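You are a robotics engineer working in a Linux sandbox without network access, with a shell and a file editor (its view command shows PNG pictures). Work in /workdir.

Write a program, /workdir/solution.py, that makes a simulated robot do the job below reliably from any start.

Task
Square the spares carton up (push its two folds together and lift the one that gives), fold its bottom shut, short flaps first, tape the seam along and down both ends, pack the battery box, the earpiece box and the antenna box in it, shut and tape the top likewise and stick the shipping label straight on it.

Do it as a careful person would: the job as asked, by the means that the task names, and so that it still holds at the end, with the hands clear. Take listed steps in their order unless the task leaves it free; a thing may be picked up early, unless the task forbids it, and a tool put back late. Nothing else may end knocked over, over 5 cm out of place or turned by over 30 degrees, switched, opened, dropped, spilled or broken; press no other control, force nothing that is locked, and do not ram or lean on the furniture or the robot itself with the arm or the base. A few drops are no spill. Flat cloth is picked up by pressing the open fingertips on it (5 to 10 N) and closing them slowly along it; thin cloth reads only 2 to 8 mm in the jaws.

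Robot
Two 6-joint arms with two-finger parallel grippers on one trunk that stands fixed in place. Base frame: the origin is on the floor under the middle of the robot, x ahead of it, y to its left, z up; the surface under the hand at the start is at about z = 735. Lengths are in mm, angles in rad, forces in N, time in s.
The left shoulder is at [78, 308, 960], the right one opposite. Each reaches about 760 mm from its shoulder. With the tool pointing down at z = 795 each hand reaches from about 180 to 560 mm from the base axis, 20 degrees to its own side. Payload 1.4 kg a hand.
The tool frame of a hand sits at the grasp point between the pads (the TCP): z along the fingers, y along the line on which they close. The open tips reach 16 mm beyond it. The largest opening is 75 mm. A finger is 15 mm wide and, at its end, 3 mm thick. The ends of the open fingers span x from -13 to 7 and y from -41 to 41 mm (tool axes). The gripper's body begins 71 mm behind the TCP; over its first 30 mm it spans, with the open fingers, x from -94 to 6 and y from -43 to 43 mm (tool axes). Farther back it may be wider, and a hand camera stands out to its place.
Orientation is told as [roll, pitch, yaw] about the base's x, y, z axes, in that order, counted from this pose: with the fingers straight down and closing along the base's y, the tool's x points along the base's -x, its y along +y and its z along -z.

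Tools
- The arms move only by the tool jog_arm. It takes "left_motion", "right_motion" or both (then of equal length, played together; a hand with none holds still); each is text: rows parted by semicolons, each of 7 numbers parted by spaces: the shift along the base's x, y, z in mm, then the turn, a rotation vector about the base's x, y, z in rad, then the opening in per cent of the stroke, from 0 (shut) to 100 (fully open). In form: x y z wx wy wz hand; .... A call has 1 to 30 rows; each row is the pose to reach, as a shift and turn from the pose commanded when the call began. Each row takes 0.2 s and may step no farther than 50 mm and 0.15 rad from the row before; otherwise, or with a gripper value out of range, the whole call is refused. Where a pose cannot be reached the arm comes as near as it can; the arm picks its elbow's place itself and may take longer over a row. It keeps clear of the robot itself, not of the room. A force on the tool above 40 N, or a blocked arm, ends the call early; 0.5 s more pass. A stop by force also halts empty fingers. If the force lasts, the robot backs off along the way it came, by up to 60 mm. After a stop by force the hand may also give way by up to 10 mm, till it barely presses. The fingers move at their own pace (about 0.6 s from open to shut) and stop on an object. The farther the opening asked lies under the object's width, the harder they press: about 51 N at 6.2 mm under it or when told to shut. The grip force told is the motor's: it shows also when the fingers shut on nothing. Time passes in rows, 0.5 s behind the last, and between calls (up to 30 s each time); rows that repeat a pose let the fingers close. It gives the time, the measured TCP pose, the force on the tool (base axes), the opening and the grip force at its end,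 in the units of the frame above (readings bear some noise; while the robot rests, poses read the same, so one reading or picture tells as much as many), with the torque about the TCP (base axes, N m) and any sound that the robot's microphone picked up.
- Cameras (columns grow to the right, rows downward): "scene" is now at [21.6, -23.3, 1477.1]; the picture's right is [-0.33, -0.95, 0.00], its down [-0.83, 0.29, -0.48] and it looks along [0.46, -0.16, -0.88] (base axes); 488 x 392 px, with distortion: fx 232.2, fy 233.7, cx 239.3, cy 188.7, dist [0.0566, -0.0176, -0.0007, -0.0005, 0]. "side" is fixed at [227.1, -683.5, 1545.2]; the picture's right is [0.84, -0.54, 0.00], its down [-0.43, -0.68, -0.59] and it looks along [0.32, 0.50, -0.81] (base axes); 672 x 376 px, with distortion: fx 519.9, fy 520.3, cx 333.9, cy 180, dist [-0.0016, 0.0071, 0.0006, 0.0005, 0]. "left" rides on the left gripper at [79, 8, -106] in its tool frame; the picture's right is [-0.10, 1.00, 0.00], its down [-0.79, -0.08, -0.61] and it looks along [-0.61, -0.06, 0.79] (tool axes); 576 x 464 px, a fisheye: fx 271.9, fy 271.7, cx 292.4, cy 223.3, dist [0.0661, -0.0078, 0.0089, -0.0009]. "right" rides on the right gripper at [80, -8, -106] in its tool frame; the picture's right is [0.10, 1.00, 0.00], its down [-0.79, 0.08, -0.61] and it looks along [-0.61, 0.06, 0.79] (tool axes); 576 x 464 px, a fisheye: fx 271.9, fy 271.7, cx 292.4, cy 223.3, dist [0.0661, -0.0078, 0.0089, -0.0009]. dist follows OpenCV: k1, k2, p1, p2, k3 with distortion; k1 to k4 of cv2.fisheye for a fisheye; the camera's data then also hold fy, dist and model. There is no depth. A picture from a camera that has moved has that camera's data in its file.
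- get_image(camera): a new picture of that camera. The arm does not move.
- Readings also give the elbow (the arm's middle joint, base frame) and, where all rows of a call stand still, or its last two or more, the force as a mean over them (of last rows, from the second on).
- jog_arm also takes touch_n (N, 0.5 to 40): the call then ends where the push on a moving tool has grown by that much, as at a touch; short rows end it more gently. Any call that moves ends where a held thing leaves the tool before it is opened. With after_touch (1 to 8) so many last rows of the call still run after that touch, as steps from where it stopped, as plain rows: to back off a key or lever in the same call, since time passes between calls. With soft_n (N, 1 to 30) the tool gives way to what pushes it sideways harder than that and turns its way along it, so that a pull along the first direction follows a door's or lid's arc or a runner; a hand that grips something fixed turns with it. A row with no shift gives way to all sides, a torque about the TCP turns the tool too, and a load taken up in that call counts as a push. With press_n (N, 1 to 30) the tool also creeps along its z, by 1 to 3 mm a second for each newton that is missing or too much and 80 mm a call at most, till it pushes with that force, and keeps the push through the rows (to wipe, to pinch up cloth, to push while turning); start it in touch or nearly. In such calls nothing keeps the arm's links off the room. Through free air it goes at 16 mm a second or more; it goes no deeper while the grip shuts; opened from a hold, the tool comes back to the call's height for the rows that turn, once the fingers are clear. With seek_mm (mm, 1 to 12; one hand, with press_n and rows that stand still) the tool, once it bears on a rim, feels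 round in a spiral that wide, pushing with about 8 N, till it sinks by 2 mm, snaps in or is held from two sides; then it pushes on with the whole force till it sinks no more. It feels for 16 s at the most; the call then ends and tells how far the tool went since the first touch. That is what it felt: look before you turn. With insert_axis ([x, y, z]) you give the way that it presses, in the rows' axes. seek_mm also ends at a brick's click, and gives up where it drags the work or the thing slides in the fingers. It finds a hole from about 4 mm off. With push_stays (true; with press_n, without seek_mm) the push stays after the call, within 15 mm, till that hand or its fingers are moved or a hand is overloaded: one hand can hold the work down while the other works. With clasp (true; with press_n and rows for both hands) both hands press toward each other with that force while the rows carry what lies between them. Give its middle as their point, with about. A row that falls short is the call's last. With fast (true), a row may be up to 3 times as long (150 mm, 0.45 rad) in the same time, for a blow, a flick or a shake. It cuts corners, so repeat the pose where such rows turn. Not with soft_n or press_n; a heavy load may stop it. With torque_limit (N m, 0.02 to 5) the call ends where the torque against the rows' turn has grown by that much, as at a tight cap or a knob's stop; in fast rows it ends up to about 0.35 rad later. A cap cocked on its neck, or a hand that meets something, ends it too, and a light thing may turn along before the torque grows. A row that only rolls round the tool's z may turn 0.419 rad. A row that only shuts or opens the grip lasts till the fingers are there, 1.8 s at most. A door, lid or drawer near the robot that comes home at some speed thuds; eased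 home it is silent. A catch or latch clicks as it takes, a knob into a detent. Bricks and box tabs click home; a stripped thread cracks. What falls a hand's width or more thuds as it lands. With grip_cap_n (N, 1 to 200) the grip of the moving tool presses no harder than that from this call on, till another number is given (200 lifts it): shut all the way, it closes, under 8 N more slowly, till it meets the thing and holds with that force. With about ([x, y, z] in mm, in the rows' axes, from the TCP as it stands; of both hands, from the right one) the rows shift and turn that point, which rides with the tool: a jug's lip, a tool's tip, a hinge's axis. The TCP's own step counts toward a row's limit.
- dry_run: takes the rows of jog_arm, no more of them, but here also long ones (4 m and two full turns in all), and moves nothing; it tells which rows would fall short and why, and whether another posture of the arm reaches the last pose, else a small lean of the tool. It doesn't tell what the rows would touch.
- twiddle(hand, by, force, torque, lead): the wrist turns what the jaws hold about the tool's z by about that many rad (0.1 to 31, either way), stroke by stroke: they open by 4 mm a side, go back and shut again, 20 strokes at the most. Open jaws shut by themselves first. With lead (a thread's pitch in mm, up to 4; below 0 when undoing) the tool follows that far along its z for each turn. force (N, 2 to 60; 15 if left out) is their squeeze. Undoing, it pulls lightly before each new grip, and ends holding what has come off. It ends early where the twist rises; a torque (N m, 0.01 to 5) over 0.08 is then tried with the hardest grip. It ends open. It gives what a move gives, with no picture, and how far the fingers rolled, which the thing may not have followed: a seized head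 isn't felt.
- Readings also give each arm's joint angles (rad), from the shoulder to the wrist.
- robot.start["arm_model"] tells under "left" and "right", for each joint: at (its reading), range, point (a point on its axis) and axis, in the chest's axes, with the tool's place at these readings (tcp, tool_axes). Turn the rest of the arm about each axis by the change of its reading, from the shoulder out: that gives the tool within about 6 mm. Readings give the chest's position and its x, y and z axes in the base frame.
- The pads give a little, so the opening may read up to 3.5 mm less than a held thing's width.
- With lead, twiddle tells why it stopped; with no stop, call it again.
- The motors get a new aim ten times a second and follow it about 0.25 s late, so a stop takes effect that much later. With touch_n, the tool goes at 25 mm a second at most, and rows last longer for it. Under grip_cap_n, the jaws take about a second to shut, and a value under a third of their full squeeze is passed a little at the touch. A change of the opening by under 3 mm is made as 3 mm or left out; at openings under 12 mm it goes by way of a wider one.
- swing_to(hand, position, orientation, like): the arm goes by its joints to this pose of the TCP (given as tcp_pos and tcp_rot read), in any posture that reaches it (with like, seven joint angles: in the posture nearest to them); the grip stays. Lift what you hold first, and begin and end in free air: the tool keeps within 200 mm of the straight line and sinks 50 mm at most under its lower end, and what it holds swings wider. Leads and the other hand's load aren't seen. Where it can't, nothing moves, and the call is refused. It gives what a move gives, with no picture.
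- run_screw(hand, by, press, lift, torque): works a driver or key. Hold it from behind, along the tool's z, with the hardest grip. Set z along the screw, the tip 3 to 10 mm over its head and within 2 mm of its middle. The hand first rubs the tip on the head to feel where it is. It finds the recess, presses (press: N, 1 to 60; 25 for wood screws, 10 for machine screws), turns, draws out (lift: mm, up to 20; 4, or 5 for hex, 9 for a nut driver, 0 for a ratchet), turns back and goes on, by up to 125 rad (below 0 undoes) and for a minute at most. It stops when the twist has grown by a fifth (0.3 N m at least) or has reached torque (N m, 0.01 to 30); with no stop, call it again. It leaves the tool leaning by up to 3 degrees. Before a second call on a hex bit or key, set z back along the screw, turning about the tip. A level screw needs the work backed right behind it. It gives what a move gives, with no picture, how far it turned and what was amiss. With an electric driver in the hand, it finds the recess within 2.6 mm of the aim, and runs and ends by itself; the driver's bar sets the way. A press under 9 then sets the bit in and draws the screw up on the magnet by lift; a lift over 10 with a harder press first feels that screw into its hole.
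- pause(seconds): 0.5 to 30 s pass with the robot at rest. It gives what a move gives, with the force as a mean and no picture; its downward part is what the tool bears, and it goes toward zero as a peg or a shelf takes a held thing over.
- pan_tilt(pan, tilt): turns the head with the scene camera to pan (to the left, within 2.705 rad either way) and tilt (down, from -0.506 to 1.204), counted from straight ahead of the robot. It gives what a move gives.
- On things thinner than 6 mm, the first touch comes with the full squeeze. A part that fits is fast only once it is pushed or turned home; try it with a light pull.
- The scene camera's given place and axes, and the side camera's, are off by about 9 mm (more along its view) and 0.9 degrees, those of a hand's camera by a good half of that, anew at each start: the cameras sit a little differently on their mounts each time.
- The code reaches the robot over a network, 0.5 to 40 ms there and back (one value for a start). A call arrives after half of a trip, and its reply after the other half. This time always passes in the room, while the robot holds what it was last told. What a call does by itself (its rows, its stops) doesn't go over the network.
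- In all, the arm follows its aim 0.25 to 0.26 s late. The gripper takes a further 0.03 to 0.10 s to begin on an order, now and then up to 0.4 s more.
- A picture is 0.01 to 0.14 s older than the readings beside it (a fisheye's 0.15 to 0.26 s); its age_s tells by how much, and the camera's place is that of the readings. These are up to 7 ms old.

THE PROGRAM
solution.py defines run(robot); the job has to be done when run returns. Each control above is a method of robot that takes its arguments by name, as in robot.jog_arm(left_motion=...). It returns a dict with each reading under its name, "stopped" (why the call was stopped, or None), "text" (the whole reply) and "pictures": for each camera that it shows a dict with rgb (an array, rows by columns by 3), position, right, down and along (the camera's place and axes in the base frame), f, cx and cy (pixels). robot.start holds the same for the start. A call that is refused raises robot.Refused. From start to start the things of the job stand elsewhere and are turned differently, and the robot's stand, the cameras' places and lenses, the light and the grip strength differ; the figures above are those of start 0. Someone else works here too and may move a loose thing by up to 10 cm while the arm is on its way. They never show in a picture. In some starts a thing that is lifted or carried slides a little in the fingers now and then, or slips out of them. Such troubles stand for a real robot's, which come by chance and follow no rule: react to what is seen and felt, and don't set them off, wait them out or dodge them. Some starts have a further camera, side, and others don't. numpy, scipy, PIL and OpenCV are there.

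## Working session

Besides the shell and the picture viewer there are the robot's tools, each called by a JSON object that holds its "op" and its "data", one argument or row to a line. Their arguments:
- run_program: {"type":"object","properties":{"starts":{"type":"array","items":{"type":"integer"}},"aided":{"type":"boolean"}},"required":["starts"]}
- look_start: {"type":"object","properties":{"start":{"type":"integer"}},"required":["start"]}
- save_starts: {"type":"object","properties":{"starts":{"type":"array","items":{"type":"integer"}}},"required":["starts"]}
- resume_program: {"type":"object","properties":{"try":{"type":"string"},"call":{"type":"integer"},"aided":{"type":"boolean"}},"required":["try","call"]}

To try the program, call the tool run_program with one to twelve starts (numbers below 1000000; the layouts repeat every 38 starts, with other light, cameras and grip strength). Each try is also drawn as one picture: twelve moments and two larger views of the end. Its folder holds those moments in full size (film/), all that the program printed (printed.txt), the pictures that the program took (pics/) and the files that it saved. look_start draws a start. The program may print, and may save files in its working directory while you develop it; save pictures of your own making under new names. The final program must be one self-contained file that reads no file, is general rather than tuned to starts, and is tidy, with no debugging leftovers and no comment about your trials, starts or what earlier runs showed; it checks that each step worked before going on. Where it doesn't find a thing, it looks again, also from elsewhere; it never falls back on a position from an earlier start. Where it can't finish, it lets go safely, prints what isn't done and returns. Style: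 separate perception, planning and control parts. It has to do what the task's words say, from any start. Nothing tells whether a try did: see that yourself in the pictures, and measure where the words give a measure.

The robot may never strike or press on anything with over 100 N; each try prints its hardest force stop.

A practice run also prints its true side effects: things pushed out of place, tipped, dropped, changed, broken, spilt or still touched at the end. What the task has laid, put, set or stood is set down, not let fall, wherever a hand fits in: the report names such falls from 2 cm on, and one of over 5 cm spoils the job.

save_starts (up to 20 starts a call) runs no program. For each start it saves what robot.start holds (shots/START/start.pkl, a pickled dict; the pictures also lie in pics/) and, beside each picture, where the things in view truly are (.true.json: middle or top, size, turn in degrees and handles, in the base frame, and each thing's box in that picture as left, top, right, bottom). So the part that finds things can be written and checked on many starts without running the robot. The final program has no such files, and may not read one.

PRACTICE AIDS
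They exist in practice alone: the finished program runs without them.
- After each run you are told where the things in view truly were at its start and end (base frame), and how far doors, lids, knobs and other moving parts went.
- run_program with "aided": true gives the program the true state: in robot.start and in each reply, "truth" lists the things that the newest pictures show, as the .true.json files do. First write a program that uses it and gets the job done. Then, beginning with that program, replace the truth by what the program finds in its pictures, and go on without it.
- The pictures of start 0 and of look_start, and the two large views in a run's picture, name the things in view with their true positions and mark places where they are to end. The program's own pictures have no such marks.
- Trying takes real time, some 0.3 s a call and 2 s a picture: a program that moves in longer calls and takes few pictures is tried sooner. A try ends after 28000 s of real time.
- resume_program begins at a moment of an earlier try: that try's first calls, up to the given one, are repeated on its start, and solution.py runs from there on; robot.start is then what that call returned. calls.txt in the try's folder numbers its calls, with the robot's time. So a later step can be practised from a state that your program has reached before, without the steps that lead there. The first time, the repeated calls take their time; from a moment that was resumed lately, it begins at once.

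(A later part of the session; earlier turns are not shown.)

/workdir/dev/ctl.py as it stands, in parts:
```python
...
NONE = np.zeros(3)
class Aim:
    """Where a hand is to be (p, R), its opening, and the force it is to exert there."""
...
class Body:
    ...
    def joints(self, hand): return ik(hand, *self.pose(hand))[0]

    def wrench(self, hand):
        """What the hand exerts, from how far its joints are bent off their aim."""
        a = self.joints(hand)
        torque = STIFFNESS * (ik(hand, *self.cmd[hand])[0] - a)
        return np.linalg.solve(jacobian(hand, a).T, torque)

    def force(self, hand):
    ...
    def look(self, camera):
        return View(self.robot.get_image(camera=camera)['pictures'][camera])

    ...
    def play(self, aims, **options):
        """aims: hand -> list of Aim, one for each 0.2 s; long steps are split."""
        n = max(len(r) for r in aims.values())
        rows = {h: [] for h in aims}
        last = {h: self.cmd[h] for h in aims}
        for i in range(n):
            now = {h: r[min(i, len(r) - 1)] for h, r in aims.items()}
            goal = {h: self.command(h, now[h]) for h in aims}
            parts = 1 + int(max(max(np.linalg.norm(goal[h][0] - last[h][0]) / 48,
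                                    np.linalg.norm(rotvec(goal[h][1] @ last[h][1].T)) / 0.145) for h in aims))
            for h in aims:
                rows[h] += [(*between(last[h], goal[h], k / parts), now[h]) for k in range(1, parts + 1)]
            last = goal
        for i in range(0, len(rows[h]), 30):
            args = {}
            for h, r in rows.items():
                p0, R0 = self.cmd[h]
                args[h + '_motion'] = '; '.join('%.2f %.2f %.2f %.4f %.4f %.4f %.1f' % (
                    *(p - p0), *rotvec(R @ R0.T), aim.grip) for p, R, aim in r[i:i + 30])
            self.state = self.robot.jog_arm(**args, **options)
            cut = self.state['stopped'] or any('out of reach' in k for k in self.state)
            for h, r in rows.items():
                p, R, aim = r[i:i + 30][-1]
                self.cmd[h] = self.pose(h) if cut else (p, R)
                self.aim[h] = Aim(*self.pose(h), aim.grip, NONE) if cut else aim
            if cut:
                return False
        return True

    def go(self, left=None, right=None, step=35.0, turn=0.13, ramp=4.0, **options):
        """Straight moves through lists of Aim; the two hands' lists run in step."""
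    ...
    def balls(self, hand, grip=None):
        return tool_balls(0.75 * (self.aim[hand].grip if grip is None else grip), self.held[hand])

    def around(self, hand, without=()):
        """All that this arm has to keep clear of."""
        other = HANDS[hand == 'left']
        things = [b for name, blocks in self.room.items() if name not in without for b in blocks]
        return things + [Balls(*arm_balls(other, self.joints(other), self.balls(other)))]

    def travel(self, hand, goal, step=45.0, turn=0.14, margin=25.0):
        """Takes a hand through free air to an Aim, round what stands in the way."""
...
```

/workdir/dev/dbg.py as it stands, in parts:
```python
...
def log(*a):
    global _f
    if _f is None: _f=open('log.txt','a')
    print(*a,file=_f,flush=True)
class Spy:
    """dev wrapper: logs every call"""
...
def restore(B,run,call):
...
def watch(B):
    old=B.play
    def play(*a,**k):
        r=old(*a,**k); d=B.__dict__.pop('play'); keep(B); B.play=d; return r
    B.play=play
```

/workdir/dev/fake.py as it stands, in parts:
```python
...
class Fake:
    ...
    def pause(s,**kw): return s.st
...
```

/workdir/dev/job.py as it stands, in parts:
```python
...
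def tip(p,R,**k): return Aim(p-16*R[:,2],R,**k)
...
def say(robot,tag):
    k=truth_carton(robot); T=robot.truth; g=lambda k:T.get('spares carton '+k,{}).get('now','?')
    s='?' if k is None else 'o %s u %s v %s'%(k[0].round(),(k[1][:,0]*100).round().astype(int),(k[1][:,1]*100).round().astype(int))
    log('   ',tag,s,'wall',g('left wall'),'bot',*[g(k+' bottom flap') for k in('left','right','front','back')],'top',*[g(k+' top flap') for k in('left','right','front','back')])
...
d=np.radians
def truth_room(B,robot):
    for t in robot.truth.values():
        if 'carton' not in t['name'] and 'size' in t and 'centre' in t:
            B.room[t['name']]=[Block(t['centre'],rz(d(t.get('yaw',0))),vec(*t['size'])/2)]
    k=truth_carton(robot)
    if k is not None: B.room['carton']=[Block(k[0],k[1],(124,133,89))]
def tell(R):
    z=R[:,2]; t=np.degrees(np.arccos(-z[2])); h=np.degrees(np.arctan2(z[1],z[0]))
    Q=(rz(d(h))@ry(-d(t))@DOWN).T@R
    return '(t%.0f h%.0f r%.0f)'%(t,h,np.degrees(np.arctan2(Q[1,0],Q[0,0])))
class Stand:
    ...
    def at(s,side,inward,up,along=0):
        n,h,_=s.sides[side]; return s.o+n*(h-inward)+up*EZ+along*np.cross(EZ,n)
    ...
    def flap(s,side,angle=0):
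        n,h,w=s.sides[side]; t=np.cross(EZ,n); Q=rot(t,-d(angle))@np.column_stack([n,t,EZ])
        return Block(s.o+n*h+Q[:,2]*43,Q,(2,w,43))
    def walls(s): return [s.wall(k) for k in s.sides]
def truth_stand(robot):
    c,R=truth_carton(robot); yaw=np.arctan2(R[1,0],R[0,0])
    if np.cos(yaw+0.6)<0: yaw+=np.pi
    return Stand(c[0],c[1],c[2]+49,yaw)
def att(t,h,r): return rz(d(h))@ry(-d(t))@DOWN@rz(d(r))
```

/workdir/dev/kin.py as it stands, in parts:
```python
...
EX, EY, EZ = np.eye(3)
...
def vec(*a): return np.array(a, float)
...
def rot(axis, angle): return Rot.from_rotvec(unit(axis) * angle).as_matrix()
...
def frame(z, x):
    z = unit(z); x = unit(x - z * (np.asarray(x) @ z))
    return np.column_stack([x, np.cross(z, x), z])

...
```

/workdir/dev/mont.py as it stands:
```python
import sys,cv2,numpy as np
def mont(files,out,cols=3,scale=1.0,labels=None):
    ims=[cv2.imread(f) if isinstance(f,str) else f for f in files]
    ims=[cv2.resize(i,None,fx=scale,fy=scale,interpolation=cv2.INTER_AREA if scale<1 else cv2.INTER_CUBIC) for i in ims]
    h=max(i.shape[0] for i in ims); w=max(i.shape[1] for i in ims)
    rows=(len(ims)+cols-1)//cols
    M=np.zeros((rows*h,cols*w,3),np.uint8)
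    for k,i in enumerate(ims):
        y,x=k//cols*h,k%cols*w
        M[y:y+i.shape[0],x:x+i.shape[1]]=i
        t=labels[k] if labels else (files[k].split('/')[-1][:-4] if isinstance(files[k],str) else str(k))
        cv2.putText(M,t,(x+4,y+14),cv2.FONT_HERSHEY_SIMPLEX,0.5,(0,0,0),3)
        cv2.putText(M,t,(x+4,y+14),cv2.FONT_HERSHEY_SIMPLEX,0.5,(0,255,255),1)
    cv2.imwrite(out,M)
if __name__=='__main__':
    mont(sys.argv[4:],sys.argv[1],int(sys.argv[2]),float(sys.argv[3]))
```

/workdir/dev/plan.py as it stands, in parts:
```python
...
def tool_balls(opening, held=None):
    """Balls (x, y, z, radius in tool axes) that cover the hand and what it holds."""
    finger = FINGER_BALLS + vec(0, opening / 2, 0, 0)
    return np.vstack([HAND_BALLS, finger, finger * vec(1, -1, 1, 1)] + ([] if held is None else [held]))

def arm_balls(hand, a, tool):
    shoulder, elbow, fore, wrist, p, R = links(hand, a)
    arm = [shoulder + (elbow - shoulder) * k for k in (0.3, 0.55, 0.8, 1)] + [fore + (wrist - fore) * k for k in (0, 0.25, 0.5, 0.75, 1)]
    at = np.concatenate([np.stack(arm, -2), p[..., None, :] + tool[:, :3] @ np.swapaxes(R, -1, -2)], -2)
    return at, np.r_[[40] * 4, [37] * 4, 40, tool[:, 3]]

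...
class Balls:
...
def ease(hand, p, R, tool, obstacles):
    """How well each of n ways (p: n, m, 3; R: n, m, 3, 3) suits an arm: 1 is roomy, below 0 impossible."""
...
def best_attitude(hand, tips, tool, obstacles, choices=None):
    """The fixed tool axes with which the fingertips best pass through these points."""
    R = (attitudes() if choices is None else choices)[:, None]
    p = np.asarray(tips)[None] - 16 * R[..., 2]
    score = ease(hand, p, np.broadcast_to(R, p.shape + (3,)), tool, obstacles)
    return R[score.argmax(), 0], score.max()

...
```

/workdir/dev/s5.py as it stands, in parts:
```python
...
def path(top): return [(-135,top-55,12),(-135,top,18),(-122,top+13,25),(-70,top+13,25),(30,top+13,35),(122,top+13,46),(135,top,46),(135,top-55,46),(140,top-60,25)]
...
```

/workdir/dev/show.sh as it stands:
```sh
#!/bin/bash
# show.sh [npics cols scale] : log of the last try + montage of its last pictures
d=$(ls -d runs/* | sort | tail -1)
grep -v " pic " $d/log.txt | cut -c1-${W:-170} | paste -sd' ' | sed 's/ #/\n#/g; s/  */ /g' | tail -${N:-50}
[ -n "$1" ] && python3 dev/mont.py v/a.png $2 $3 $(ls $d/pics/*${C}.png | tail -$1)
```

```bash
cd /workdir; W=190 dev/show.sh 4 2 0.8 | sed 's/top [^[]*//; s/v \[[^]]*\]//'
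```

```text
restore err 0.10000000000000853 0.5184370657267292 ['(t70 h-45 r90)', '(t60 h-30 r-0)']
#72 t94 R [ 609 -204 1048] F[-4 -2 -2] w0.0 
#73 t100 L [ 272 -53 1046] F[ 1 -2 0] w0.0 
#74 t101 L [293 -68 983] F[ 0 -4 2] w0.0 R [ 597 -195 1006] F[4 2 6] w0.0 (-35, 55) o [ 453. -138. 871.] u [ 84 -54 0]  wall 80.6 bot 1.3 0.3 0.3 5.4 [ 1.5 -1.2 -0.5] [ 0. 0.5 -2.8]
#76 t103 L [318 -86 971] F[-5 6 1] w0.0 R [ 572 -174 1006] F[ 3 -1 3] w0.0 (0, 50) o [ 421. -167. 871.] u [ 98 -19 0]  wall 76.3 bot 2.7 1.0 0.3 5.3 [ 3.5 -2.2 -0.7] [-1.1 0.5 -3.3]
#78 t104 L [323 -99 960] F[-9 7 -1] w0.0 R [ 564 -175 1012] F[ 4 -8 2] w0.0 (20, 50) o [ 430. -168. 871.] u [ 99 -17 0]  wall 73.9 bot 2.8 1.2 0.3 3.8 [ 9.2 -5. -1.7] [-6. 3.1 -2.9]
#80 t105 L [ 338 -109 962] F[-6 4 1] w0.0 R [ 550 -160 1012] F[6 0 5] w0.0 (35, 48) o [ 446. -163. 871.] u [ 99 -11 0]  wall 75.2 bot 11.6 16.6 -1.5 -2.2 [ 7. -2.9 -0.8] [-4.1 2.1 -4.4]
#82 t106 L [ 352 -123 953] F[-6 2 1] w0.0 R [ 533 -150 985] F[ 4 -2 3] w0.0 (50, 28) o [ 474. -159. 871.] u [100 -10 0]  wall 86.2 bot 9.3 50.1 -1.4 -1.1 [ 5.7 -2. -1.3] [-2.5 1.4 -3.8]
#84 t107 L [ 358 -125 931] F[-4 2 1] w0.0 R [ 529 -145 962] F[ 0 -1 3] w0.0 (55, 6) o [ 486. -154. 871.] u [100 -9 0]  wall 88.1 bot 3.8 69.6 -1.4 1.7 [ 4.8 -1.4 -0.8] [-1.9 1.1 -3.6]
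#86 t108 L [ 360 -118 905] F[-2 -1 2] w0.0 R [ 526 -146 927] F[1 0 4] w0.0 (50, -20) o [ 489. -155. 871.] u [100 -9 0]  wall 87.7 bot 1.5 98.0 -1.4 2.3 [ 2.1 -0.6 -0.4] [ 0.3 0.3 -3.4]
#88 t109 L [ 357 -109 889] F[-1 0 2] w0.0 R [ 537 -147 920] F[-2 -1 4] w0.0 {'the right wrist leant on something, up to 4 N': ''} (40, -38) o [ 490. -152. 871.] u [100 -10 0]  wall 88.4 bot 1.5 105.4 -1.4 1.5 [-0.2 0.3 0.2] [ 2.4 -0.6 -5.4]
#91 t112 L [ 340 -98 1042] F[ 1 -1 -2] w0.0 R [ 542 -161 1046] F[-2 -2 -1] w0.0 free o [ 492. -152. 871.] u [100 -9 0]  wall 90.7 bot 1.2 54.7 -1.4 2.3 
```

View /workdir/v/a.png

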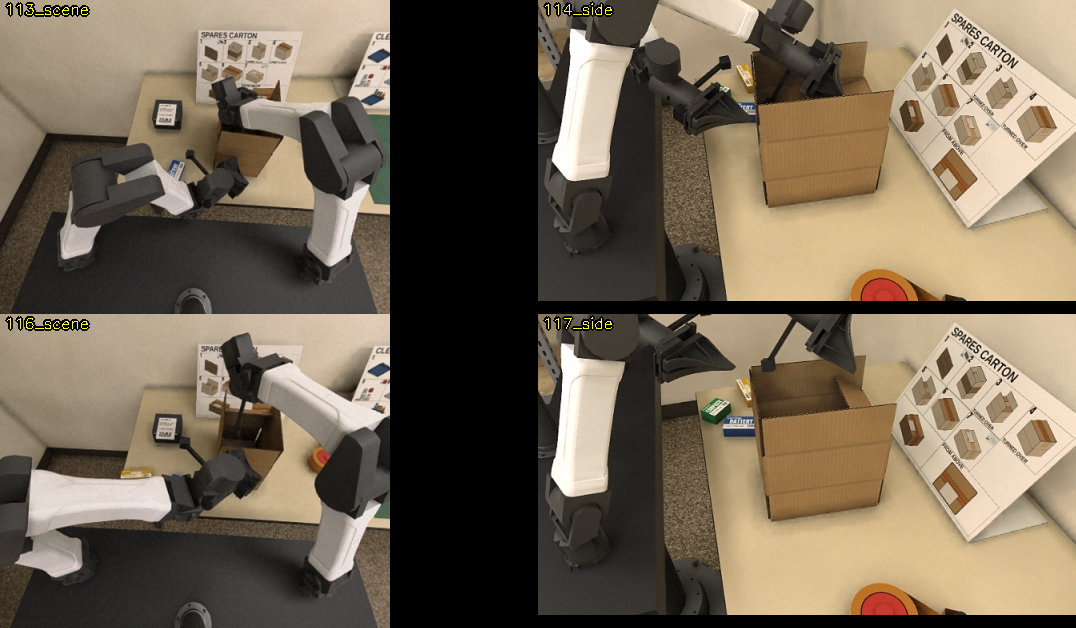

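```bash
cd /workdir
cat >> dev/job.py <<'E'
def pinch_plan(B,hand,S,side,angles,obstacles,alongs=(-45,-20,0,20,45)):
    n,h,w=S.sides[side]; t=np.cross(EZ,n); P=[];Rs=[];par=[]
    for s in alongs:
        for lean in range(-60,61,10):
            for roll in(1,-1):
                z=-np.cos(d(lean))*EZ+np.sin(d(lean))*t; R0=frame(z,roll*np.cross(n,z))
                Q=[rot(t,-d(f)) for f in angles]
                p=[S.at(side,0,0,s)+q@EZ*68 for q in Q]; R=[q@R0 for q in Q]
                P.append([p[0]+45*Q[0][:,2]]+p); Rs.append([R[0]]+R); par.append((s,lean,roll))
    P,Rs=np.array(P),np.array(Rs)
    sc=np.min([ease(hand,P[:,:2],Rs[:,:2],tool_balls(45),obstacles),ease(hand,P[:,1:],Rs[:,1:],tool_balls(4),obstacles),
               ease(hand,P[:,1:2],Rs[:,1:2],HAND_BALLS,[S.flap(side,angles[0])])+0.3],0)
    i=sc.argmax(); log('pinch',hand,side,par[i],'%.2f'%sc[i],tell(Rs[i,1]))
    return [Aim(p,R) for p,R in zip(P[i],Rs[i])]
def pinch(B,hand,way,press=3):
    B.travel(hand,Aim(way[0].p,way[0].R,60))
    B.go(**{hand:way[1]},step=15)
    B.go(**{hand:[Aim(grip=g) for g in(30,10,0,0,0)]})
    if way[2:]: B.go(**{hand:[Aim(a.p,a.R,push=-press*EZ) for a in way[2:]]},turn=0.06)
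def unpinch(B,hand):
    B.go(**{hand:[Aim(grip=g,push=NONE) for g in(15,30,45,60)]})
    B.go(**{hand:Aim(B.aim[hand].p-45*B.aim[hand].R[:,2]+15*EZ)},step=15)
def push_flap(robot,B,hand,side,way,others,S=None,verbose=True):
    if S is None: B.look('scene'); S=truth_stand(robot)
    T=np.array([S.at(side,*w) for w in way])
    R,sc=best_attitude(hand,T,tool_balls(0),B.around(hand,['carton'])+others); log('push',hand,side,tell(R),'%.2f'%sc)
    B.travel(hand,tip(T[0],R,grip=0))
    for w,t in zip(way[1:],T[1:]):
        B.go(**{hand:tip(t,R)},step=12)
        if verbose: B.look('scene'); say(robot,w); log(B.force(hand))
    return R
E
cat > solution.py <<'E'
import sys
sys.path.insert(0,'/workdir/dev')
from job import *
def run(robot):
    robot=Spy(robot); B=Body(robot); restore(B,'028',69); watch(B)
    B.look('scene'); truth_room(B,robot); S=truth_stand(robot)
    B.room['carton']=S.walls()+[S.flap(k) for k in S.sides]
    L=[S.flap('l-'),S.flap('l+')]
    pinch(B,'right',pinch_plan(B,'right',S,'s+',(0,15,30),B.around('right',['carton'])+L),5)
    B.look('scene'); say(robot,'pinched'); log(B.force('right')); S=truth_stand(robot)
    way=[(-35,120),(-25,60),(25,60),(48,40),(60,0),(42,-42),(22,-55)]
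    R=push_flap(robot,B,'left','s-',way,[S.flap('l-'),S.flap('l+')],S)
    B.look('side')
    B.go(left=[tip(S.at('s-',*w),R) for w in((42,-42),(58,0),(55,60))],step=15); B.look('scene'); say(robot,'free')
    robot.pause(seconds=5); B.look('scene'); say(robot,'free')
    B.go(left=[tip(S.at('s-',*w),R) for w in((58,0),(42,-42),(22,-55))],step=15); B.look('scene'); say(robot,'again')
    robot.pause(seconds=20)
    B.go(left=[tip(S.at('s-',*w),R) for w in((42,-42),(58,0),(55,60))],step=15); B.look('scene'); say(robot,'free')
    B.look('side')
E
python3 dev/fake.py 028 69 | tail -3
```

```text
fake ok
```

{"op": "resume_program", "data": {
  "try": "028_start14",
  "call": 69,
  "aided": true
}}

```text
start 14: the program ran to its end; ended at 145 s after 30 calls; force stops 0; side effects: ship carton left bottom is still touched; ship carton right bottom is still touched; picture: runs/031_start14/film.png
truly, at the start (base frame, mm): spares carton middle [450.0, -95.0, 737.0], turned -90.0 degrees; battery box middle [361.0, 78.0, 749.0], turned -26.0 degrees; spares carton inside top [405.0, -95.0, 823.0], turned -90.0 degrees; earpiece box middle [301.0, 179.0, 751.0], turned 46.0 degrees; antenna box middle [401.0, 253.0, 748.0], turned -83.0 degrees; shipping label middle [600.0, 150.0, 810.0], turned -90.0 degrees; spares carton front bottom flap middle [356.0, -95.0, 737.0], turned to 0.0 degrees (shut 90.0, open 0.0); spares carton left bottom flap middle [360.0, -60.0, 744.0], turned to 0.0 degrees (shut 90.0, open 0.0); spares carton back bottom flap middle [356.0, -265.0, 747.0], turned to 0.0 degrees (shut 90.0, open 0.0); spares carton left wall middle [450.0, -60.0, 744.0], turned to 2.0 degrees (shut 90.0, open 0.0); spares carton right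 bottom flap middle [360.0, -300.0, 740.0], turned to -0.0 degrees (shut 90.0, open 0.0); spares carton back wall middle [450.0, -265.0, 747.0], turned to 178.0 degrees (shut 90.0, open 0.0); spares carton right wall middle [450.0, -300.0, 740.0], turned to 2.0 degrees (shut 90.0, open 0.0); label feeder middle [626.0, 150.0, 772.0], turned -90.0 degrees; spares carton left top flap middle [540.0, -60.0, 744.0], turned to 0.0 degrees (shut 90.0, open 0.0); spares carton front top flap middle [544.0, -95.0, 737.0], turned to 0.0 degrees (shut 90.0, open 0.0)
truly, at the end (base frame, mm): spares carton middle [401.0, -237.0, 876.0], turned -28.0 degrees; battery box middle [359.0, 93.0, 749.0], turned -15.0 degrees; spares carton inside top [443.0, -160.0, 919.0], turned -28.0 degrees; earpiece box middle [301.0, 179.0, 751.0], turned 46.0 degrees; antenna box middle [401.0, 253.0, 748.0], turned -83.0 degrees; shipping label middle [600.0, 150.0, 810.0], turned -90.0 degrees; spares carton right bottom flap middle [540.0, -209.0, 958.0], turned to 31.3 degrees (shut 90.0, open 0.0); spares carton left bottom flap middle [351.0, -110.0, 963.0], turned to 10.4 degrees (shut 90.0, open 0.0); spares carton right wall middle [558.0, -224.0, 874.0], turned to 83.5 degrees (shut 90.0, open 0.0); spares carton left wall middle [343.0, -108.0, 874.0], turned to 83.5 degrees (shut 90.0, open 0.0); spares carton front bottom flap middle [403.0, -235.0, 970.0], turned to 0.3 degrees (shut 90.0, open 0.0); spares carton back bottom flap middle [501.0, -91.0, 965.0], turned to -1.4 degrees (shut 90.0, open 0.0); spares carton back wall middle [500.0, -94.0, 871.0], turned to 96.5 degrees (shut 90.0, open 0.0); spares carton right top flap middle [557.0, -226.0, 784.0], turned to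 -0.0 degrees (shut 90.0, open 0.0); spares carton left top flap middle [342.0, -110.0, 784.0], turned to -0.3 degrees (shut 90.0, open 0.0); spares carton front top flap middle [401.0, -239.0, 783.0], turned to 1.2 degrees (shut 90.0, open 0.0)
truly, parts that move: spares carton front bottom flap turns from 90 (shut) to 0 (open) degrees: 0 at the start, 0 to 0.3 on the way, 0.3 at the end; spares carton left bottom flap turns from 90 (shut) to 0 (open) degrees: 0 at the start, 0 to 10.4 on the way, 10.4 at the end; spares carton back bottom flap turns from 90 (shut) to 0 (open) degrees: 0 at the start, -1.4 to 5.4 on the way, -1.4 at the end; spares carton left wall turns from 90 (shut) to 0 (open) degrees: 2 at the start, 2 to 86.1 on the way, 83.5 at the end; spares carton right bottom flap turns from 90 (shut) to 0 (open) degrees: -0 at the start, -0.8 to 31.3 on the way, 31.3 at the end; spares carton back wall turns from 90 (shut) to 0 (open) degrees: 178 at the start, 93.5 to 178 on the way, 96.5 at the end; spares carton right wall turns from 90 (shut) to 0 (open) degrees: 2 at the start, 2 to 86.5 on the way, 83.5 at the end; spares carton left top flap turns from 90 (shut) to 0 (open) degrees: 0 at the start, -0.4 to 1.3 on the way, -0.3 at the end
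```

```bash
cd /workdir; sed -i "s/| paste -sd' ' |/| sed 's\/ top [-0-9?].*\/\/; s\/v \\\\[[^]]*\\\\]\/\/' | paste -sd' ' |/" dev/show.sh; cat dev/show.sh | tail -2; W=190 C=side dev/show.sh 2 2 1
```

```text
grep -v " pic " $d/log.txt | cut -c1-${W:-170} | sed 's/ top [-0-9?].*//; s/v \[[^]]*\]//' | paste -sd' ' | sed 's/ #/\n#/g; s/  */ /g' | tail -${N:-50}
[ -n "$1" ] && python3 dev/mont.py v/a.png $2 $3 $(ls $d/pics/*${C}.png | tail -$1)
restore err 0.10000000000000853 pinch right s+ (-20, 40, -1) 0.53 (t40 h57 r-0)
#71 t91 R [ 543 -220 1034] F[-7 0 -4] w45.3 
#72 t93 R [ 544 -220 985] F[ 2 -1 1] w45.3 
#73 t95 R [ 542 -219 986] F[-2 1 0] w2.8 
#74 t97 R [ 515 -200 1004] F[ 1 -4 15] w16.6 pinched o [ 429. -135. 881.] u [ 88 -47 8] wall 80.6 bot 1.3 2.0 0.3 5.3 [ 8.8 -0.3 -12.4] push left s- (t70 h-45 r30) 1.33
#76 t102 L [ 278 -51 1054] F[ 0 3 -4] w0.0 
#77 t104 L [287 -56 998] F[ 1 -4 0] w0.0 (-25, 60) o [ 429. -134. 881.] u [ 88 -47 8] wall 86.1 bot 1.3 2.0 0.3 4.9 [ 2. -1.7 -1.2]
#79 t106 L [310 -72 966] F[-8 6 -2] w0.0 (25, 60) o [ 432. -138. 879.] u [ 87 -48 7] wall 85.6 bot 2.3 2.0 0.3 4.8 [ 7.8 -4.7 -0.9]
#81 t107 L [316 -73 925] F[-14 10 0] w0.0 (48, 40) o [ 434. -141. 878.] u [ 87 -50 6] wall 84.8 bot 2.3 1.9 0.3 4.8 [12.6 -8.4 -2.5]
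#83 t108 L [332 -90 916] F[-17 14 10] w0.0 (60, 0) o [ 450. -162. 882.] u [ 86 -51 10] wall 80.9 bot 1.6 1.6 0.3 4.5 [ 17.9 -13.5 -8.8]
#85 t110 L [336 -78 874] F[-4 2 1] w0.0 (42, -42) o [ 448. -153. 884.] u [ 87 -47 11] wall 81.1 bot 1.5 1.6 0.3 4.4 [ 5.5 -3.6 -0.8]
#87 t111 L [331 -77 882] F[ 2 -2 0] w0.0 (22, -55) o [ 447. -151. 884.] u [ 88 -47 11] wall 81.7 bot 1.5 1.7 0.3 4.3 [0.2 0.1 0.1]
#90 t113 L [331 -73 942] F[-7 6 -3] w0.0 free o [ 447. -151. 884.] u [ 88 -47 11] wall 81.7 bot 2.4 1.7 0.3 4.1
#92 t119 pause {'seconds': 5} free o [ 447. -151. 884.] u [ 88 -47 11] wall 81.7 bot 2.4 1.8 0.3 3.7
#94 t122 L [330 -76 881] F[ 2 -1 -1] w0.0 again o [ 447. -153. 884.] u [ 89 -43 12] wall 79.8 bot 1.5 1.7 0.3 3.4
#96 t142 pause {'seconds': 20} 
#97 t145 L [352 -93 987] F[-2 3 -4] w0.0 free o [ 450. -166. 874.] u [ 88 -47 0] wall 83.5 bot 10.3 31.3 0.3 -1.4
```

View /workdir/v/a.png

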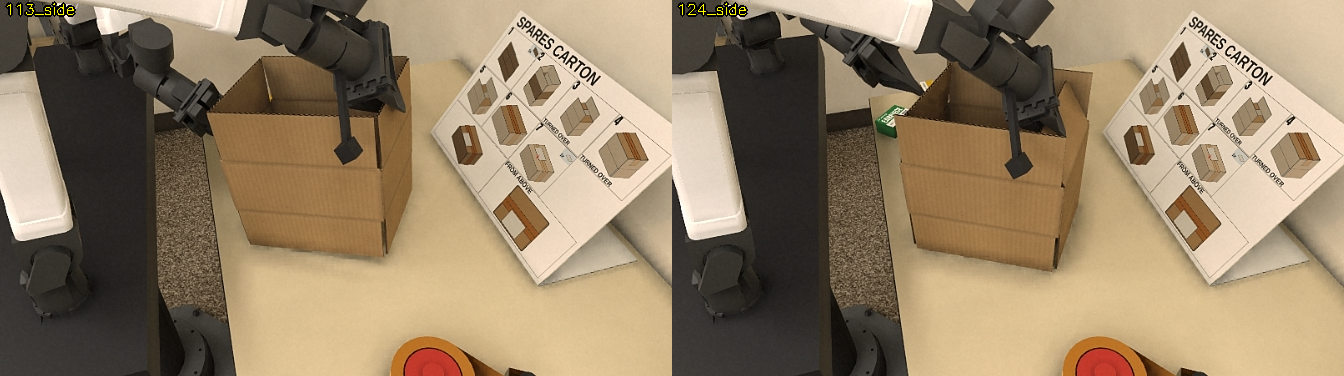

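```bash
cd /workdir
cat > solution.py <<'E'
import sys
sys.path.insert(0,'/workdir/dev')
from job import *
def run(robot):
    robot=Spy(robot); B=Body(robot); restore(B,'028',69); watch(B)
    B.look('scene'); truth_room(B,robot); S=truth_stand(robot)
    B.room['carton']=S.walls()+[S.flap(k) for k in S.sides]
    B.travel('right',Aim(vec(400,-330,1020),att(30,0,0),0))
    pinch(B,'left',pinch_plan(B,'left',S,'l+',(5,-5,-15),B.around('left',['carton'])+[S.flap(k) for k in('s-','s+','l-')],alongs=(-30,0,30,60)),2)
    B.look('scene'); say(robot,'pinched'); log(B.force('left')); S=truth_stand(robot)
    for side,way in(('s+',[(-70,120),(-40,55),(25,55),(48,40),(60,0),(42,-42),(22,-55)]),('s-',[(-35,120),(-25,60),(25,60),(48,40),(60,0),(42,-42),(22,-55)])):
        R=push_flap(robot,B,'right',side,way,[S.flap('l-'),S.flap('l+',-15)],S)
        B.look('side')
        B.go(right=[tip(S.at(side,*w),R) for w in((42,-42),(65,0),(80,70),(80,120))],step=15); B.look('scene'); say(robot,'free')
    B.look('side')
E
python3 dev/fake.py 028 69 | tail -3; grep -h "pinch\|push" /tmp/fake/log.txt /workdir/log.txt 2>/dev/null | tail -4; grep -n "chdir\|log" dev/fake.py
```

```text
fake ok
39:    os.makedirs('/tmp/fk',exist_ok=True); os.chdir('/tmp/fk')
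40:    for f in('log.txt','hist.pkl'):
```

{"op": "resume_program", "data": {
  "try": "028_start14",
  "call": 69,
  "aided": true
}}

```text
start 14: the program ran to its end; ended at 121 s after 40 calls; force stops 0; side effects: ship carton back bottom is still touched; ship carton right bottom is still touched; picture: runs/032_start14/film.png
truly, at the start (base frame, mm): spares carton middle [450.0, -95.0, 737.0], turned -90.0 degrees; battery box middle [361.0, 78.0, 749.0], turned -26.0 degrees; spares carton inside top [405.0, -95.0, 823.0], turned -90.0 degrees; earpiece box middle [301.0, 179.0, 751.0], turned 46.0 degrees; antenna box middle [401.0, 253.0, 748.0], turned -83.0 degrees; shipping label middle [600.0, 150.0, 810.0], turned -90.0 degrees; spares carton front bottom flap middle [356.0, -95.0, 737.0], turned to 0.0 degrees (shut 90.0, open 0.0); spares carton left bottom flap middle [360.0, -60.0, 744.0], turned to 0.0 degrees (shut 90.0, open 0.0); spares carton back bottom flap middle [356.0, -265.0, 747.0], turned to 0.0 degrees (shut 90.0, open 0.0); spares carton left wall middle [450.0, -60.0, 744.0], turned to 2.0 degrees (shut 90.0, open 0.0); spares carton right bottom flap middle [360.0, -300.0, 740.0], turned to -0.0 degrees (shut 90.0, open 0.0); spares carton back wall middle [450.0, -265.0, 747.0], turned to 178.0 degrees (shut 90.0, open 0.0); spares carton right wall middle [450.0, -300.0, 740.0], turned to 2.0 degrees (shut 90.0, open 0.0); label feeder middle [626.0, 150.0, 772.0], turned -90.0 degrees; spares carton left top flap middle [540.0, -60.0, 744.0], turned to 0.0 degrees (shut 90.0, open 0.0); spares carton front top flap middle [544.0, -95.0, 737.0], turned to 0.0 degrees (shut 90.0, open 0.0)
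truly, at the end (base frame, mm): spares carton middle [343.0, -100.0, 871.0], turned -33.0 degrees; battery box middle [359.0, 93.0, 749.0], turned -15.0 degrees; spares carton inside top [391.0, -27.0, 916.0], turned -33.0 degrees; earpiece box middle [301.0, 179.0, 751.0], turned 46.0 degrees; antenna box middle [401.0, 253.0, 748.0], turned -83.0 degrees; shipping label middle [600.0, 150.0, 810.0], turned -90.0 degrees; spares carton right bottom flap middle [526.0, -139.0, 959.0], turned to 17.3 degrees (shut 90.0, open 0.0); spares carton back bottom flap middle [517.0, -60.0, 964.0], turned to -11.8 degrees (shut 90.0, open 0.0); spares carton right wall middle [528.0, -151.0, 871.0], turned to 43.1 degrees (shut 90.0, open 0.0); spares carton left bottom flap middle [328.0, -17.0, 961.0], turned to 1.3 degrees (shut 90.0, open 0.0); spares carton back wall middle [513.0, -68.0, 871.0], turned to 136.9 degrees (shut 90.0, open 0.0); spares carton front bottom flap middle [343.0, -99.0, 965.0], turned to 0.3 degrees (shut 90.0, open 0.0); spares carton left wall middle [327.0, -16.0, 871.0], turned to 43.1 degrees (shut 90.0, open 0.0); spares carton right top flap middle [528.0, -153.0, 781.0], turned to -2.1 degrees (shut 90.0, open 0.0); spares carton back top flap middle [510.0, -71.0, 778.0], turned to 5.3 degrees (shut 90.0, open 0.0); spares carton left top flap middle [327.0, -17.0, 781.0], turned to 1.1 degrees (shut 90.0, open 0.0)
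truly, parts that move: spares carton front bottom flap turns from 90 (shut) to 0 (open) degrees: 0 at the start, 0 to 0.3 on the way, 0.3 at the end; spares carton left bottom flap turns from 90 (shut) to 0 (open) degrees: 0 at the start, 0 to 1.3 on the way, 1.3 at the end; spares carton back bottom flap turns from 90 (shut) to 0 (open) degrees: 0 at the start, -11.8 to 6 on the way, -11.8 at the end; spares carton left wall turns from 90 (shut) to 0 (open) degrees: 2 at the start, 2 to 80.7 on the way, 43.1 at the end; spares carton right bottom flap turns from 90 (shut) to 0 (open) degrees: -0 at the start, -0.4 to 17.3 on the way, 17.3 at the end; spares carton back wall turns from 90 (shut) to 0 (open) degrees: 178 at the start, 99.3 to 178 on the way, 136.9 at the end; spares carton right wall turns from 90 (shut) to 0 (open) degrees: 2 at the start, 2 to 80.7 on the way, 43.1 at the end; spares carton left top flap turns from 90 (shut) to 0 (open) degrees: 0 at the start, 0 to 1.3 on the way, 1.1 at the end
```

```bash
cd /workdir; W=190 C=side dev/show.sh 3 2 0.8
```

```text
restore err 0.10000000000000853
#71 t92 R [ 400 -330 1022] F[4 0 2] w0.0 pinch left l+ (60, -40, 1) 0.98 (t40 h-27 r8)
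#72 t98 L [ 443 -42 1034] F[ 5 -5 2] w45.3 
#73 t99 L [445 -39 985] F[ 2 -2 1] w45.3 
#74 t101 L [445 -38 987] F[0 0 0] w2.8 
#75 t103 L [463 -9 985] F[ 4 -4 4] w2.8 pinched o [ 459. -131. 880.] u [ 85 -53 0] wall 80.7 bot 1.3 -0.4 0.3 -5.2 [-0.5 -2.4 -2.5] push right s+ (t60 h-30 r-0) 0.61
#77 t105 R [ 608 -226 1058] F[-8 -3 -4] w0.0 
#78 t106 R [ 589 -212 1008] F[4 0 4] w0.0 (-40, 55) o [ 457. -130. 879.] u [ 85 -53 0] wall 79.5 bot 1.3 0.7 0.3 -5.8 [ 0.1 0.3 -2.1]
#80 t108 R [ 539 -178 1006] F[4 1 3] w0.0 (25, 55) o [430. -98. 875.] u [ 84 -55 0] wall 51.3 bot 1.3 6.3 0.3 -8.8 [-2.4 0.7 -1.1]
#82 t109 R [ 526 -166 1003] F[ 4 -1 6] w0.0 (48, 40) o [426. -88. 873.] u [ 83 -55 0] wall 43.6 bot 1.3 8.6 0.3 -10.4 [-3. 1.2 -2.6]
#84 t111 R [ 524 -154 999] F[ 0 0 12] w0.0 (60, 0) o [427. -84. 872.] u [ 83 -55 0] wall 42.7 bot 1.3 16.6 0.3 -11.3 [ 2.2 0.5 -9.9]
#86 t112 R [ 525 -154 998] F[-2 -2 11] w0.0 {'right hand out of reach, approached as far as the arm can': 'row 1 (row 1: the arm would meet the other arm; short by 7.0 mm and 0.0 rad)'} (42, -42) o [428. -83. 872.] u [ 83 -55 0] wall 42.8 bot 1.3 16.6 0.3 -11.2 [0. 0. 0.]
#88 t112 R [ 525 -154 998] F[-1 0 12] w0.0 {'right hand out of reach, approached as far as the arm can': 'row 1 (row 1: the arm would meet the other arm; short by 12.0 mm and 0.017 rad) (22, -55) o [428. -83. 872.] u [ 83 -55 0] wall 42.8 bot 1.3 16.6 0.3 -11.2 [0. 0. 0.]
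#91 t113 R [ 525 -154 998] F[-2 0 12] w0.0 {'right hand out of reach, approached as far as the arm can': 'row 1 (row 1: the arm would meet the other arm; short by 16.0 mm and 0.035 rad) free o [428. -83. 872.] u [ 83 -55 0] wall 42.8 bot 1.3 16.6 0.3 -11.3 push right s- (t60 h-15 r-30) 1.02
#93 t115 R [ 525 -154 998] F[-1 0 12] w0.0 {'right hand out of reach, approached as far as the arm can': 'row 1 (row 1: the arm would meet the other arm; short by 7.0 mm and 0.14 rad)'}
#94 t116 R [ 525 -154 998] F[-2 0 12] w0.0 {'right hand out of reach, approached as far as the arm can': 'row 1 (row 1: the arm would meet the other arm; short by 12.0 mm and 0.035 rad) (-25, 60) o [428. -83. 872.] u [ 84 -55 0] wall 42.8 bot 1.3 16.6 0.3 -11.3 [0. 0. 0.]
#96 t117 R [ 525 -154 998] F[-2 0 12] w0.0 {'right hand out of reach, approached as far as the arm can': 'row 1 (row 1: the arm would meet the other arm; short by 12.0 mm and 0.052 rad) (25, 60) o [428. -83. 872.] u [ 84 -55 0] wall 42.8 bot 1.3 16.6 0.3 -11.3 [0. 0. 0.]
#98 t117 R [ 525 -154 998] F[-1 -1 12] w0.0 {'right hand out of reach, approached as far as the arm can': 'row 1 (row 1: the arm would meet the other arm; short by 12.0 mm and 0.052 rad) (48, 40) o [428. -83. 872.] u [ 84 -55 0] wall 42.8 bot 1.3 16.6 0.3 -11.3 [0. 0. 0.]
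#100 t118 R [ 525 -154 998] F[-1 0 12] w0.0 {'right hand out of reach, approached as far as the arm can': 'row 1 (row 1: the arm would meet the other arm; short by 11.0 mm and 0.052 rad (60, 0) o [428. -83. 872.] u [ 84 -55 0] wall 42.8 bot 1.3 16.6 0.3 -11.3 [0. 0. 0.]
#102 t119 R [ 523 -152 998] F[ 4 -1 12] w0.0 {'right hand out of reach, approached as far as the arm can': 'row 2 (row 2: the arm would meet the other arm; short by 5.0 mm and 0.017 rad) (42, -42) o [428. -84. 871.] u [ 83 -55 0] wall 43.1 bot 1.3 17.3 0.3 -11.7 [0. 0. 0.]
#104 t120 R [ 523 -152 998] F[ 1 -2 12] w0.0 {'right hand out of reach, approached as far as the arm can': 'row 1 (row 1: the arm would meet the other arm; short by 12.0 mm and 0.052 rad (22, -55) o [428. -84. 871.] u [ 83 -55 0] wall 43.1 bot 1.3 17.3 0.3 -11.7 [0. 0. 0.]
#107 t121 R [ 523 -152 998] F[ 2 -2 12] w0.0 {'right hand out of reach, approached as far as the arm can': 'row 1 (row 1: the arm would meet the other arm; short by 15.0 mm and 0.07 rad) free o [428. -84. 871.] u [ 83 -55 0] wall 43.1 bot 1.3 17.3 0.3 -11.8
```

View /workdir/v/a.png

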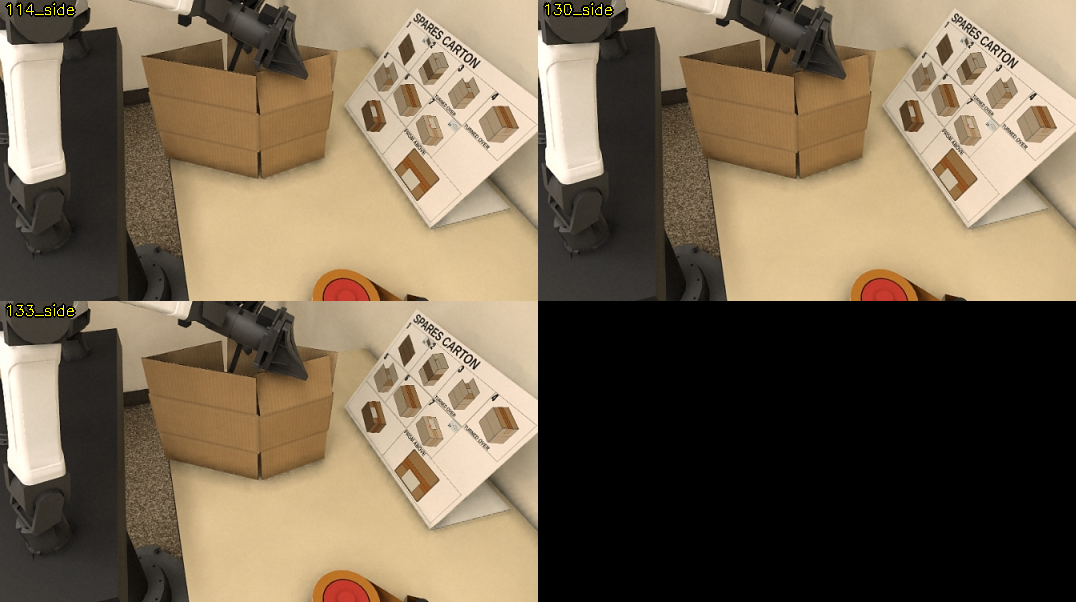

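```bash
cd /workdir
python3 - <<'E'
s=open('dev/ctl.py').read()
s=s.replace("""        return things + [Balls(*arm_balls(other, self.joints(other), self.balls(other)))]""","""        at, radii = arm_balls(other, self.joints(other), self.balls(other))
        return things + [Balls(at, radii + 15)]""")
s=s.replace("""            if cut:
                return False""","""            if cut:
                if not self.state['stopped']: raise RuntimeError('out of reach')
                return False""")
open('dev/ctl.py','w').write(s)
E
tail -3 runs/030*/calls.txt
cat > solution.py <<'E'
import sys
sys.path.insert(0,'/workdir/dev')
from job import *
def run(robot):
    robot=Spy(robot); B=Body(robot); restore(B,'030',91); watch(B)
    B.look('scene'); truth_room(B,robot); S=truth_stand(robot)
    B.room['carton']=S.walls()+[S.flap(k) for k in S.sides]
    B.travel('right',Aim(vec(400,-380,1020),att(30,0,0),0))
    W=pinch_plan(B,'left',S,'l+',(0,-4,30,45),B.around('left',['carton'])+[S.flap(k) for k in('s-','l-')],alongs=(30,60))
    pinch(B,'left',W[:3],3)
    B.look('scene'); say(robot,'pinched'); S=truth_stand(robot)
    for side,way in(('s+',[(20,120),(35,55),(60,0),(42,-42),(22,-55)]),('s-',[(-35,120),(-25,60),(25,60),(48,40),(60,0),(42,-42),(22,-55)])):
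        R=push_flap(robot,B,'right',side,way,[S.flap('l-'),S.flap('l+',-4)],S)
        B.go(right=[tip(S.at(side,*w),R) for w in((42,-42),(65,0),(80,70),(80,120))],step=15); B.look('scene'); say(robot,'free')
    B.look('side')
    B.travel('right',Aim(vec(400,-380,1020),att(30,0,0),0))
    for a in W[3:]:
        B.go(left=Aim(a.p,a.R,push=-5*EZ),turn=0.06); B.look('scene'); say(robot,'long'); log(B.wrench('left'))
    B.look('side')
E
python3 dev/fake.py 030 91 | tail -3; grep "pinch\|push" /tmp/fk/log.txt | cut -c1-80
```

```text
91 111.9 s jog_arm
92 112.0 s get_image
93 112.0 s get_image
pinch left l+ (60, -60, 1) -0.23 (t60 h-5 r-0)
    pinched o [ 492. -152.  871.] u [100  -9   0] v [   0    0 -100] wall 90.7 b
push right s+ (t50 h0 r0) 0.78
push right s- (t20 h30 r30) 0.72Traceback (most recent call last):
  File "/workdir/dev/fake.py", line 43, in <module>
    runpy.run_path('/workdir/solution.py')['run'](Fake(st)); print('fake ok')
    ~~~~~~~~~~~~~~~~~~~~~~~~~~~~~~~~~~~~~~~~~~~~~^^^^^^^^^^
  File "/workdir/solution.py", line 18, in run
    B.go(left=Aim(a.p,a.R,push=-5*EZ),turn=0.06); B.look('scene'); say(robot,'long'); log(B.wrench('left'))
    ~~~~^^^^^^^^^^^^^^^^^^^^^^^^^^^^^^^^^^^^^^^^
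  File "/workdir/dev/ctl.py", line 106, in go
    return self.play(rows, **options)
           ~~~~~~~~~^^^^^^^^^^^^^^^^^
  File "/workdir/dev/dbg.py", line 57, in play
    r=old(*a,**k); d=B.__dict__.pop('play'); keep(B); B.play=d; return r
  File "/workdir/dev/ctl.py", line 68, in play
    goal = {h: self.command(h, now[h]) for h in aims}
               ~~~~~~~~~~~~^^^^^^^^^^^
  File "/workdir/dev/ctl.py", line 55, in command
    raise RuntimeError('%s out of reach %s %s %.2f' % (hand, aim.p, np.degrees(a), margin))
RuntimeError: left out of reach [ 435.3 -105.   970.2] [-62.6  63.  -59.9  60.9 -65.6 -15.7] -0.03
```

```bash
cd /workdir; sed -i 's/(0,-4,30,45)/(0,-4,12,22)/' solution.py; python3 dev/fake.py 030 91 2>&1 | tail -1; grep "pinch \|push" /tmp/fk/log.txt | cut -c1-80
```

```text
fake ok
pinch left l+ (30, -60, 1) 0.23 (t60 h-5 r-0)
push right s+ (t50 h0 r0) 0.63
push right s- (t20 h30 r30) 0.66
```

{"op": "resume_program", "data": {
  "try": "030_start14",
  "call": 91,
  "aided": true
}}

```text
start 14: the program ran to its end; ended at 159 s after 40 calls; force stops 0; side effects: ship carton back bottom is still touched; picture: runs/033_start14/film.png
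truly, at the start (base frame, mm): spares carton middle [450.0, -95.0, 737.0], turned -90.0 degrees; battery box middle [361.0, 78.0, 749.0], turned -26.0 degrees; spares carton inside top [405.0, -95.0, 823.0], turned -90.0 degrees; earpiece box middle [301.0, 179.0, 751.0], turned 46.0 degrees; antenna box middle [401.0, 253.0, 748.0], turned -83.0 degrees; shipping label middle [600.0, 150.0, 810.0], turned -90.0 degrees; spares carton front bottom flap middle [356.0, -95.0, 737.0], turned to 0.0 degrees (shut 90.0, open 0.0); spares carton left bottom flap middle [360.0, -60.0, 744.0], turned to 0.0 degrees (shut 90.0, open 0.0); spares carton back bottom flap middle [356.0, -265.0, 747.0], turned to 0.0 degrees (shut 90.0, open 0.0); spares carton left wall middle [450.0, -60.0, 744.0], turned to 2.0 degrees (shut 90.0, open 0.0); spares carton right bottom flap middle [360.0, -300.0, 740.0], turned to -0.0 degrees (shut 90.0, open 0.0); spares carton back wall middle [450.0, -265.0, 747.0], turned to 178.0 degrees (shut 90.0, open 0.0); spares carton right wall middle [450.0, -300.0, 740.0], turned to 2.0 degrees (shut 90.0, open 0.0); label feeder middle [626.0, 150.0, 772.0], turned -90.0 degrees; spares carton left top flap middle [540.0, -60.0, 744.0], turned to 0.0 degrees (shut 90.0, open 0.0); spares carton front top flap middle [544.0, -95.0, 737.0], turned to 0.0 degrees (shut 90.0, open 0.0)
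truly, at the end (base frame, mm): spares carton middle [517.0, -259.0, 871.0], turned -5.0 degrees; battery box middle [359.0, 93.0, 749.0], turned -15.0 degrees; earpiece box middle [301.0, 179.0, 751.0], turned 46.0 degrees; antenna box middle [401.0, 253.0, 748.0], turned -83.0 degrees; shipping label middle [600.0, 150.0, 810.0], turned -90.0 degrees; spares carton back bottom flap middle [497.0, -99.0, 967.0], turned to 14.1 degrees (shut 90.0, open 0.0); spares carton left bottom flap middle [386.0, -164.0, 963.0], turned to -0.8 degrees (shut 90.0, open 0.0); spares carton back wall middle [499.0, -87.0, 875.0], turned to 78.2 degrees (shut 90.0, open 0.0); spares carton left wall middle [387.0, -162.0, 873.0], turned to 101.8 degrees (shut 90.0, open 0.0); spares carton right bottom flap middle [599.0, -189.0, 951.0], turned to 44.1 degrees (shut 90.0, open 0.0); spares carton front bottom flap middle [517.0, -268.0, 964.0], turned to -9.1 degrees (shut 90.0, open 0.0); spares carton back top flap middle [499.0, -84.0, 781.0], turned to -1.2 degrees (shut 90.0, open 0.0); spares carton right wall middle [629.0, -184.0, 873.0], turned to 101.8 degrees (shut 90.0, open 0.0); spares carton left top flap middle [388.0, -160.0, 783.0], turned to 0.9 degrees (shut 90.0, open 0.0); spares carton front top flap middle [518.0, -254.0, 778.0], turned to 4.2 degrees (shut 90.0, open 0.0); spares carton right top flap middle [629.0, -183.0, 783.0], turned to -0.0 degrees (shut 90.0, open 0.0)
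truly, parts that move: spares carton front bottom flap turns from 90 (shut) to 0 (open) degrees: 0 at the start, -17.3 to 0.3 on the way, -9.1 at the end; spares carton left bottom flap turns from 90 (shut) to 0 (open) degrees: 0 at the start, -0.8 to 11.6 on the way, -0.8 at the end; spares carton back bottom flap turns from 90 (shut) to 0 (open) degrees: 0 at the start, -2.2 to 14.1 on the way, 14.1 at the end; spares carton left wall turns from 90 (shut) to 0 (open) degrees: 2 at the start, 2 to 111.2 on the way, 101.8 at the end; spares carton right bottom flap turns from 90 (shut) to 0 (open) degrees: -0 at the start, -0.4 to 105.4 on the way, 44.1 at the end; spares carton back wall turns from 90 (shut) to 0 (open) degrees: 178 at the start, 68.8 to 178 on the way, 78.2 at the end; spares carton right wall turns from 90 (shut) to 0 (open) degrees: 2 at the start, 2 to 111.2 on the way, 101.8 at the end; spares carton left top flap turns from 90 (shut) to 0 (open) degrees: 0 at the start, 0 to 1.3 on the way, 0.9 at the end
```

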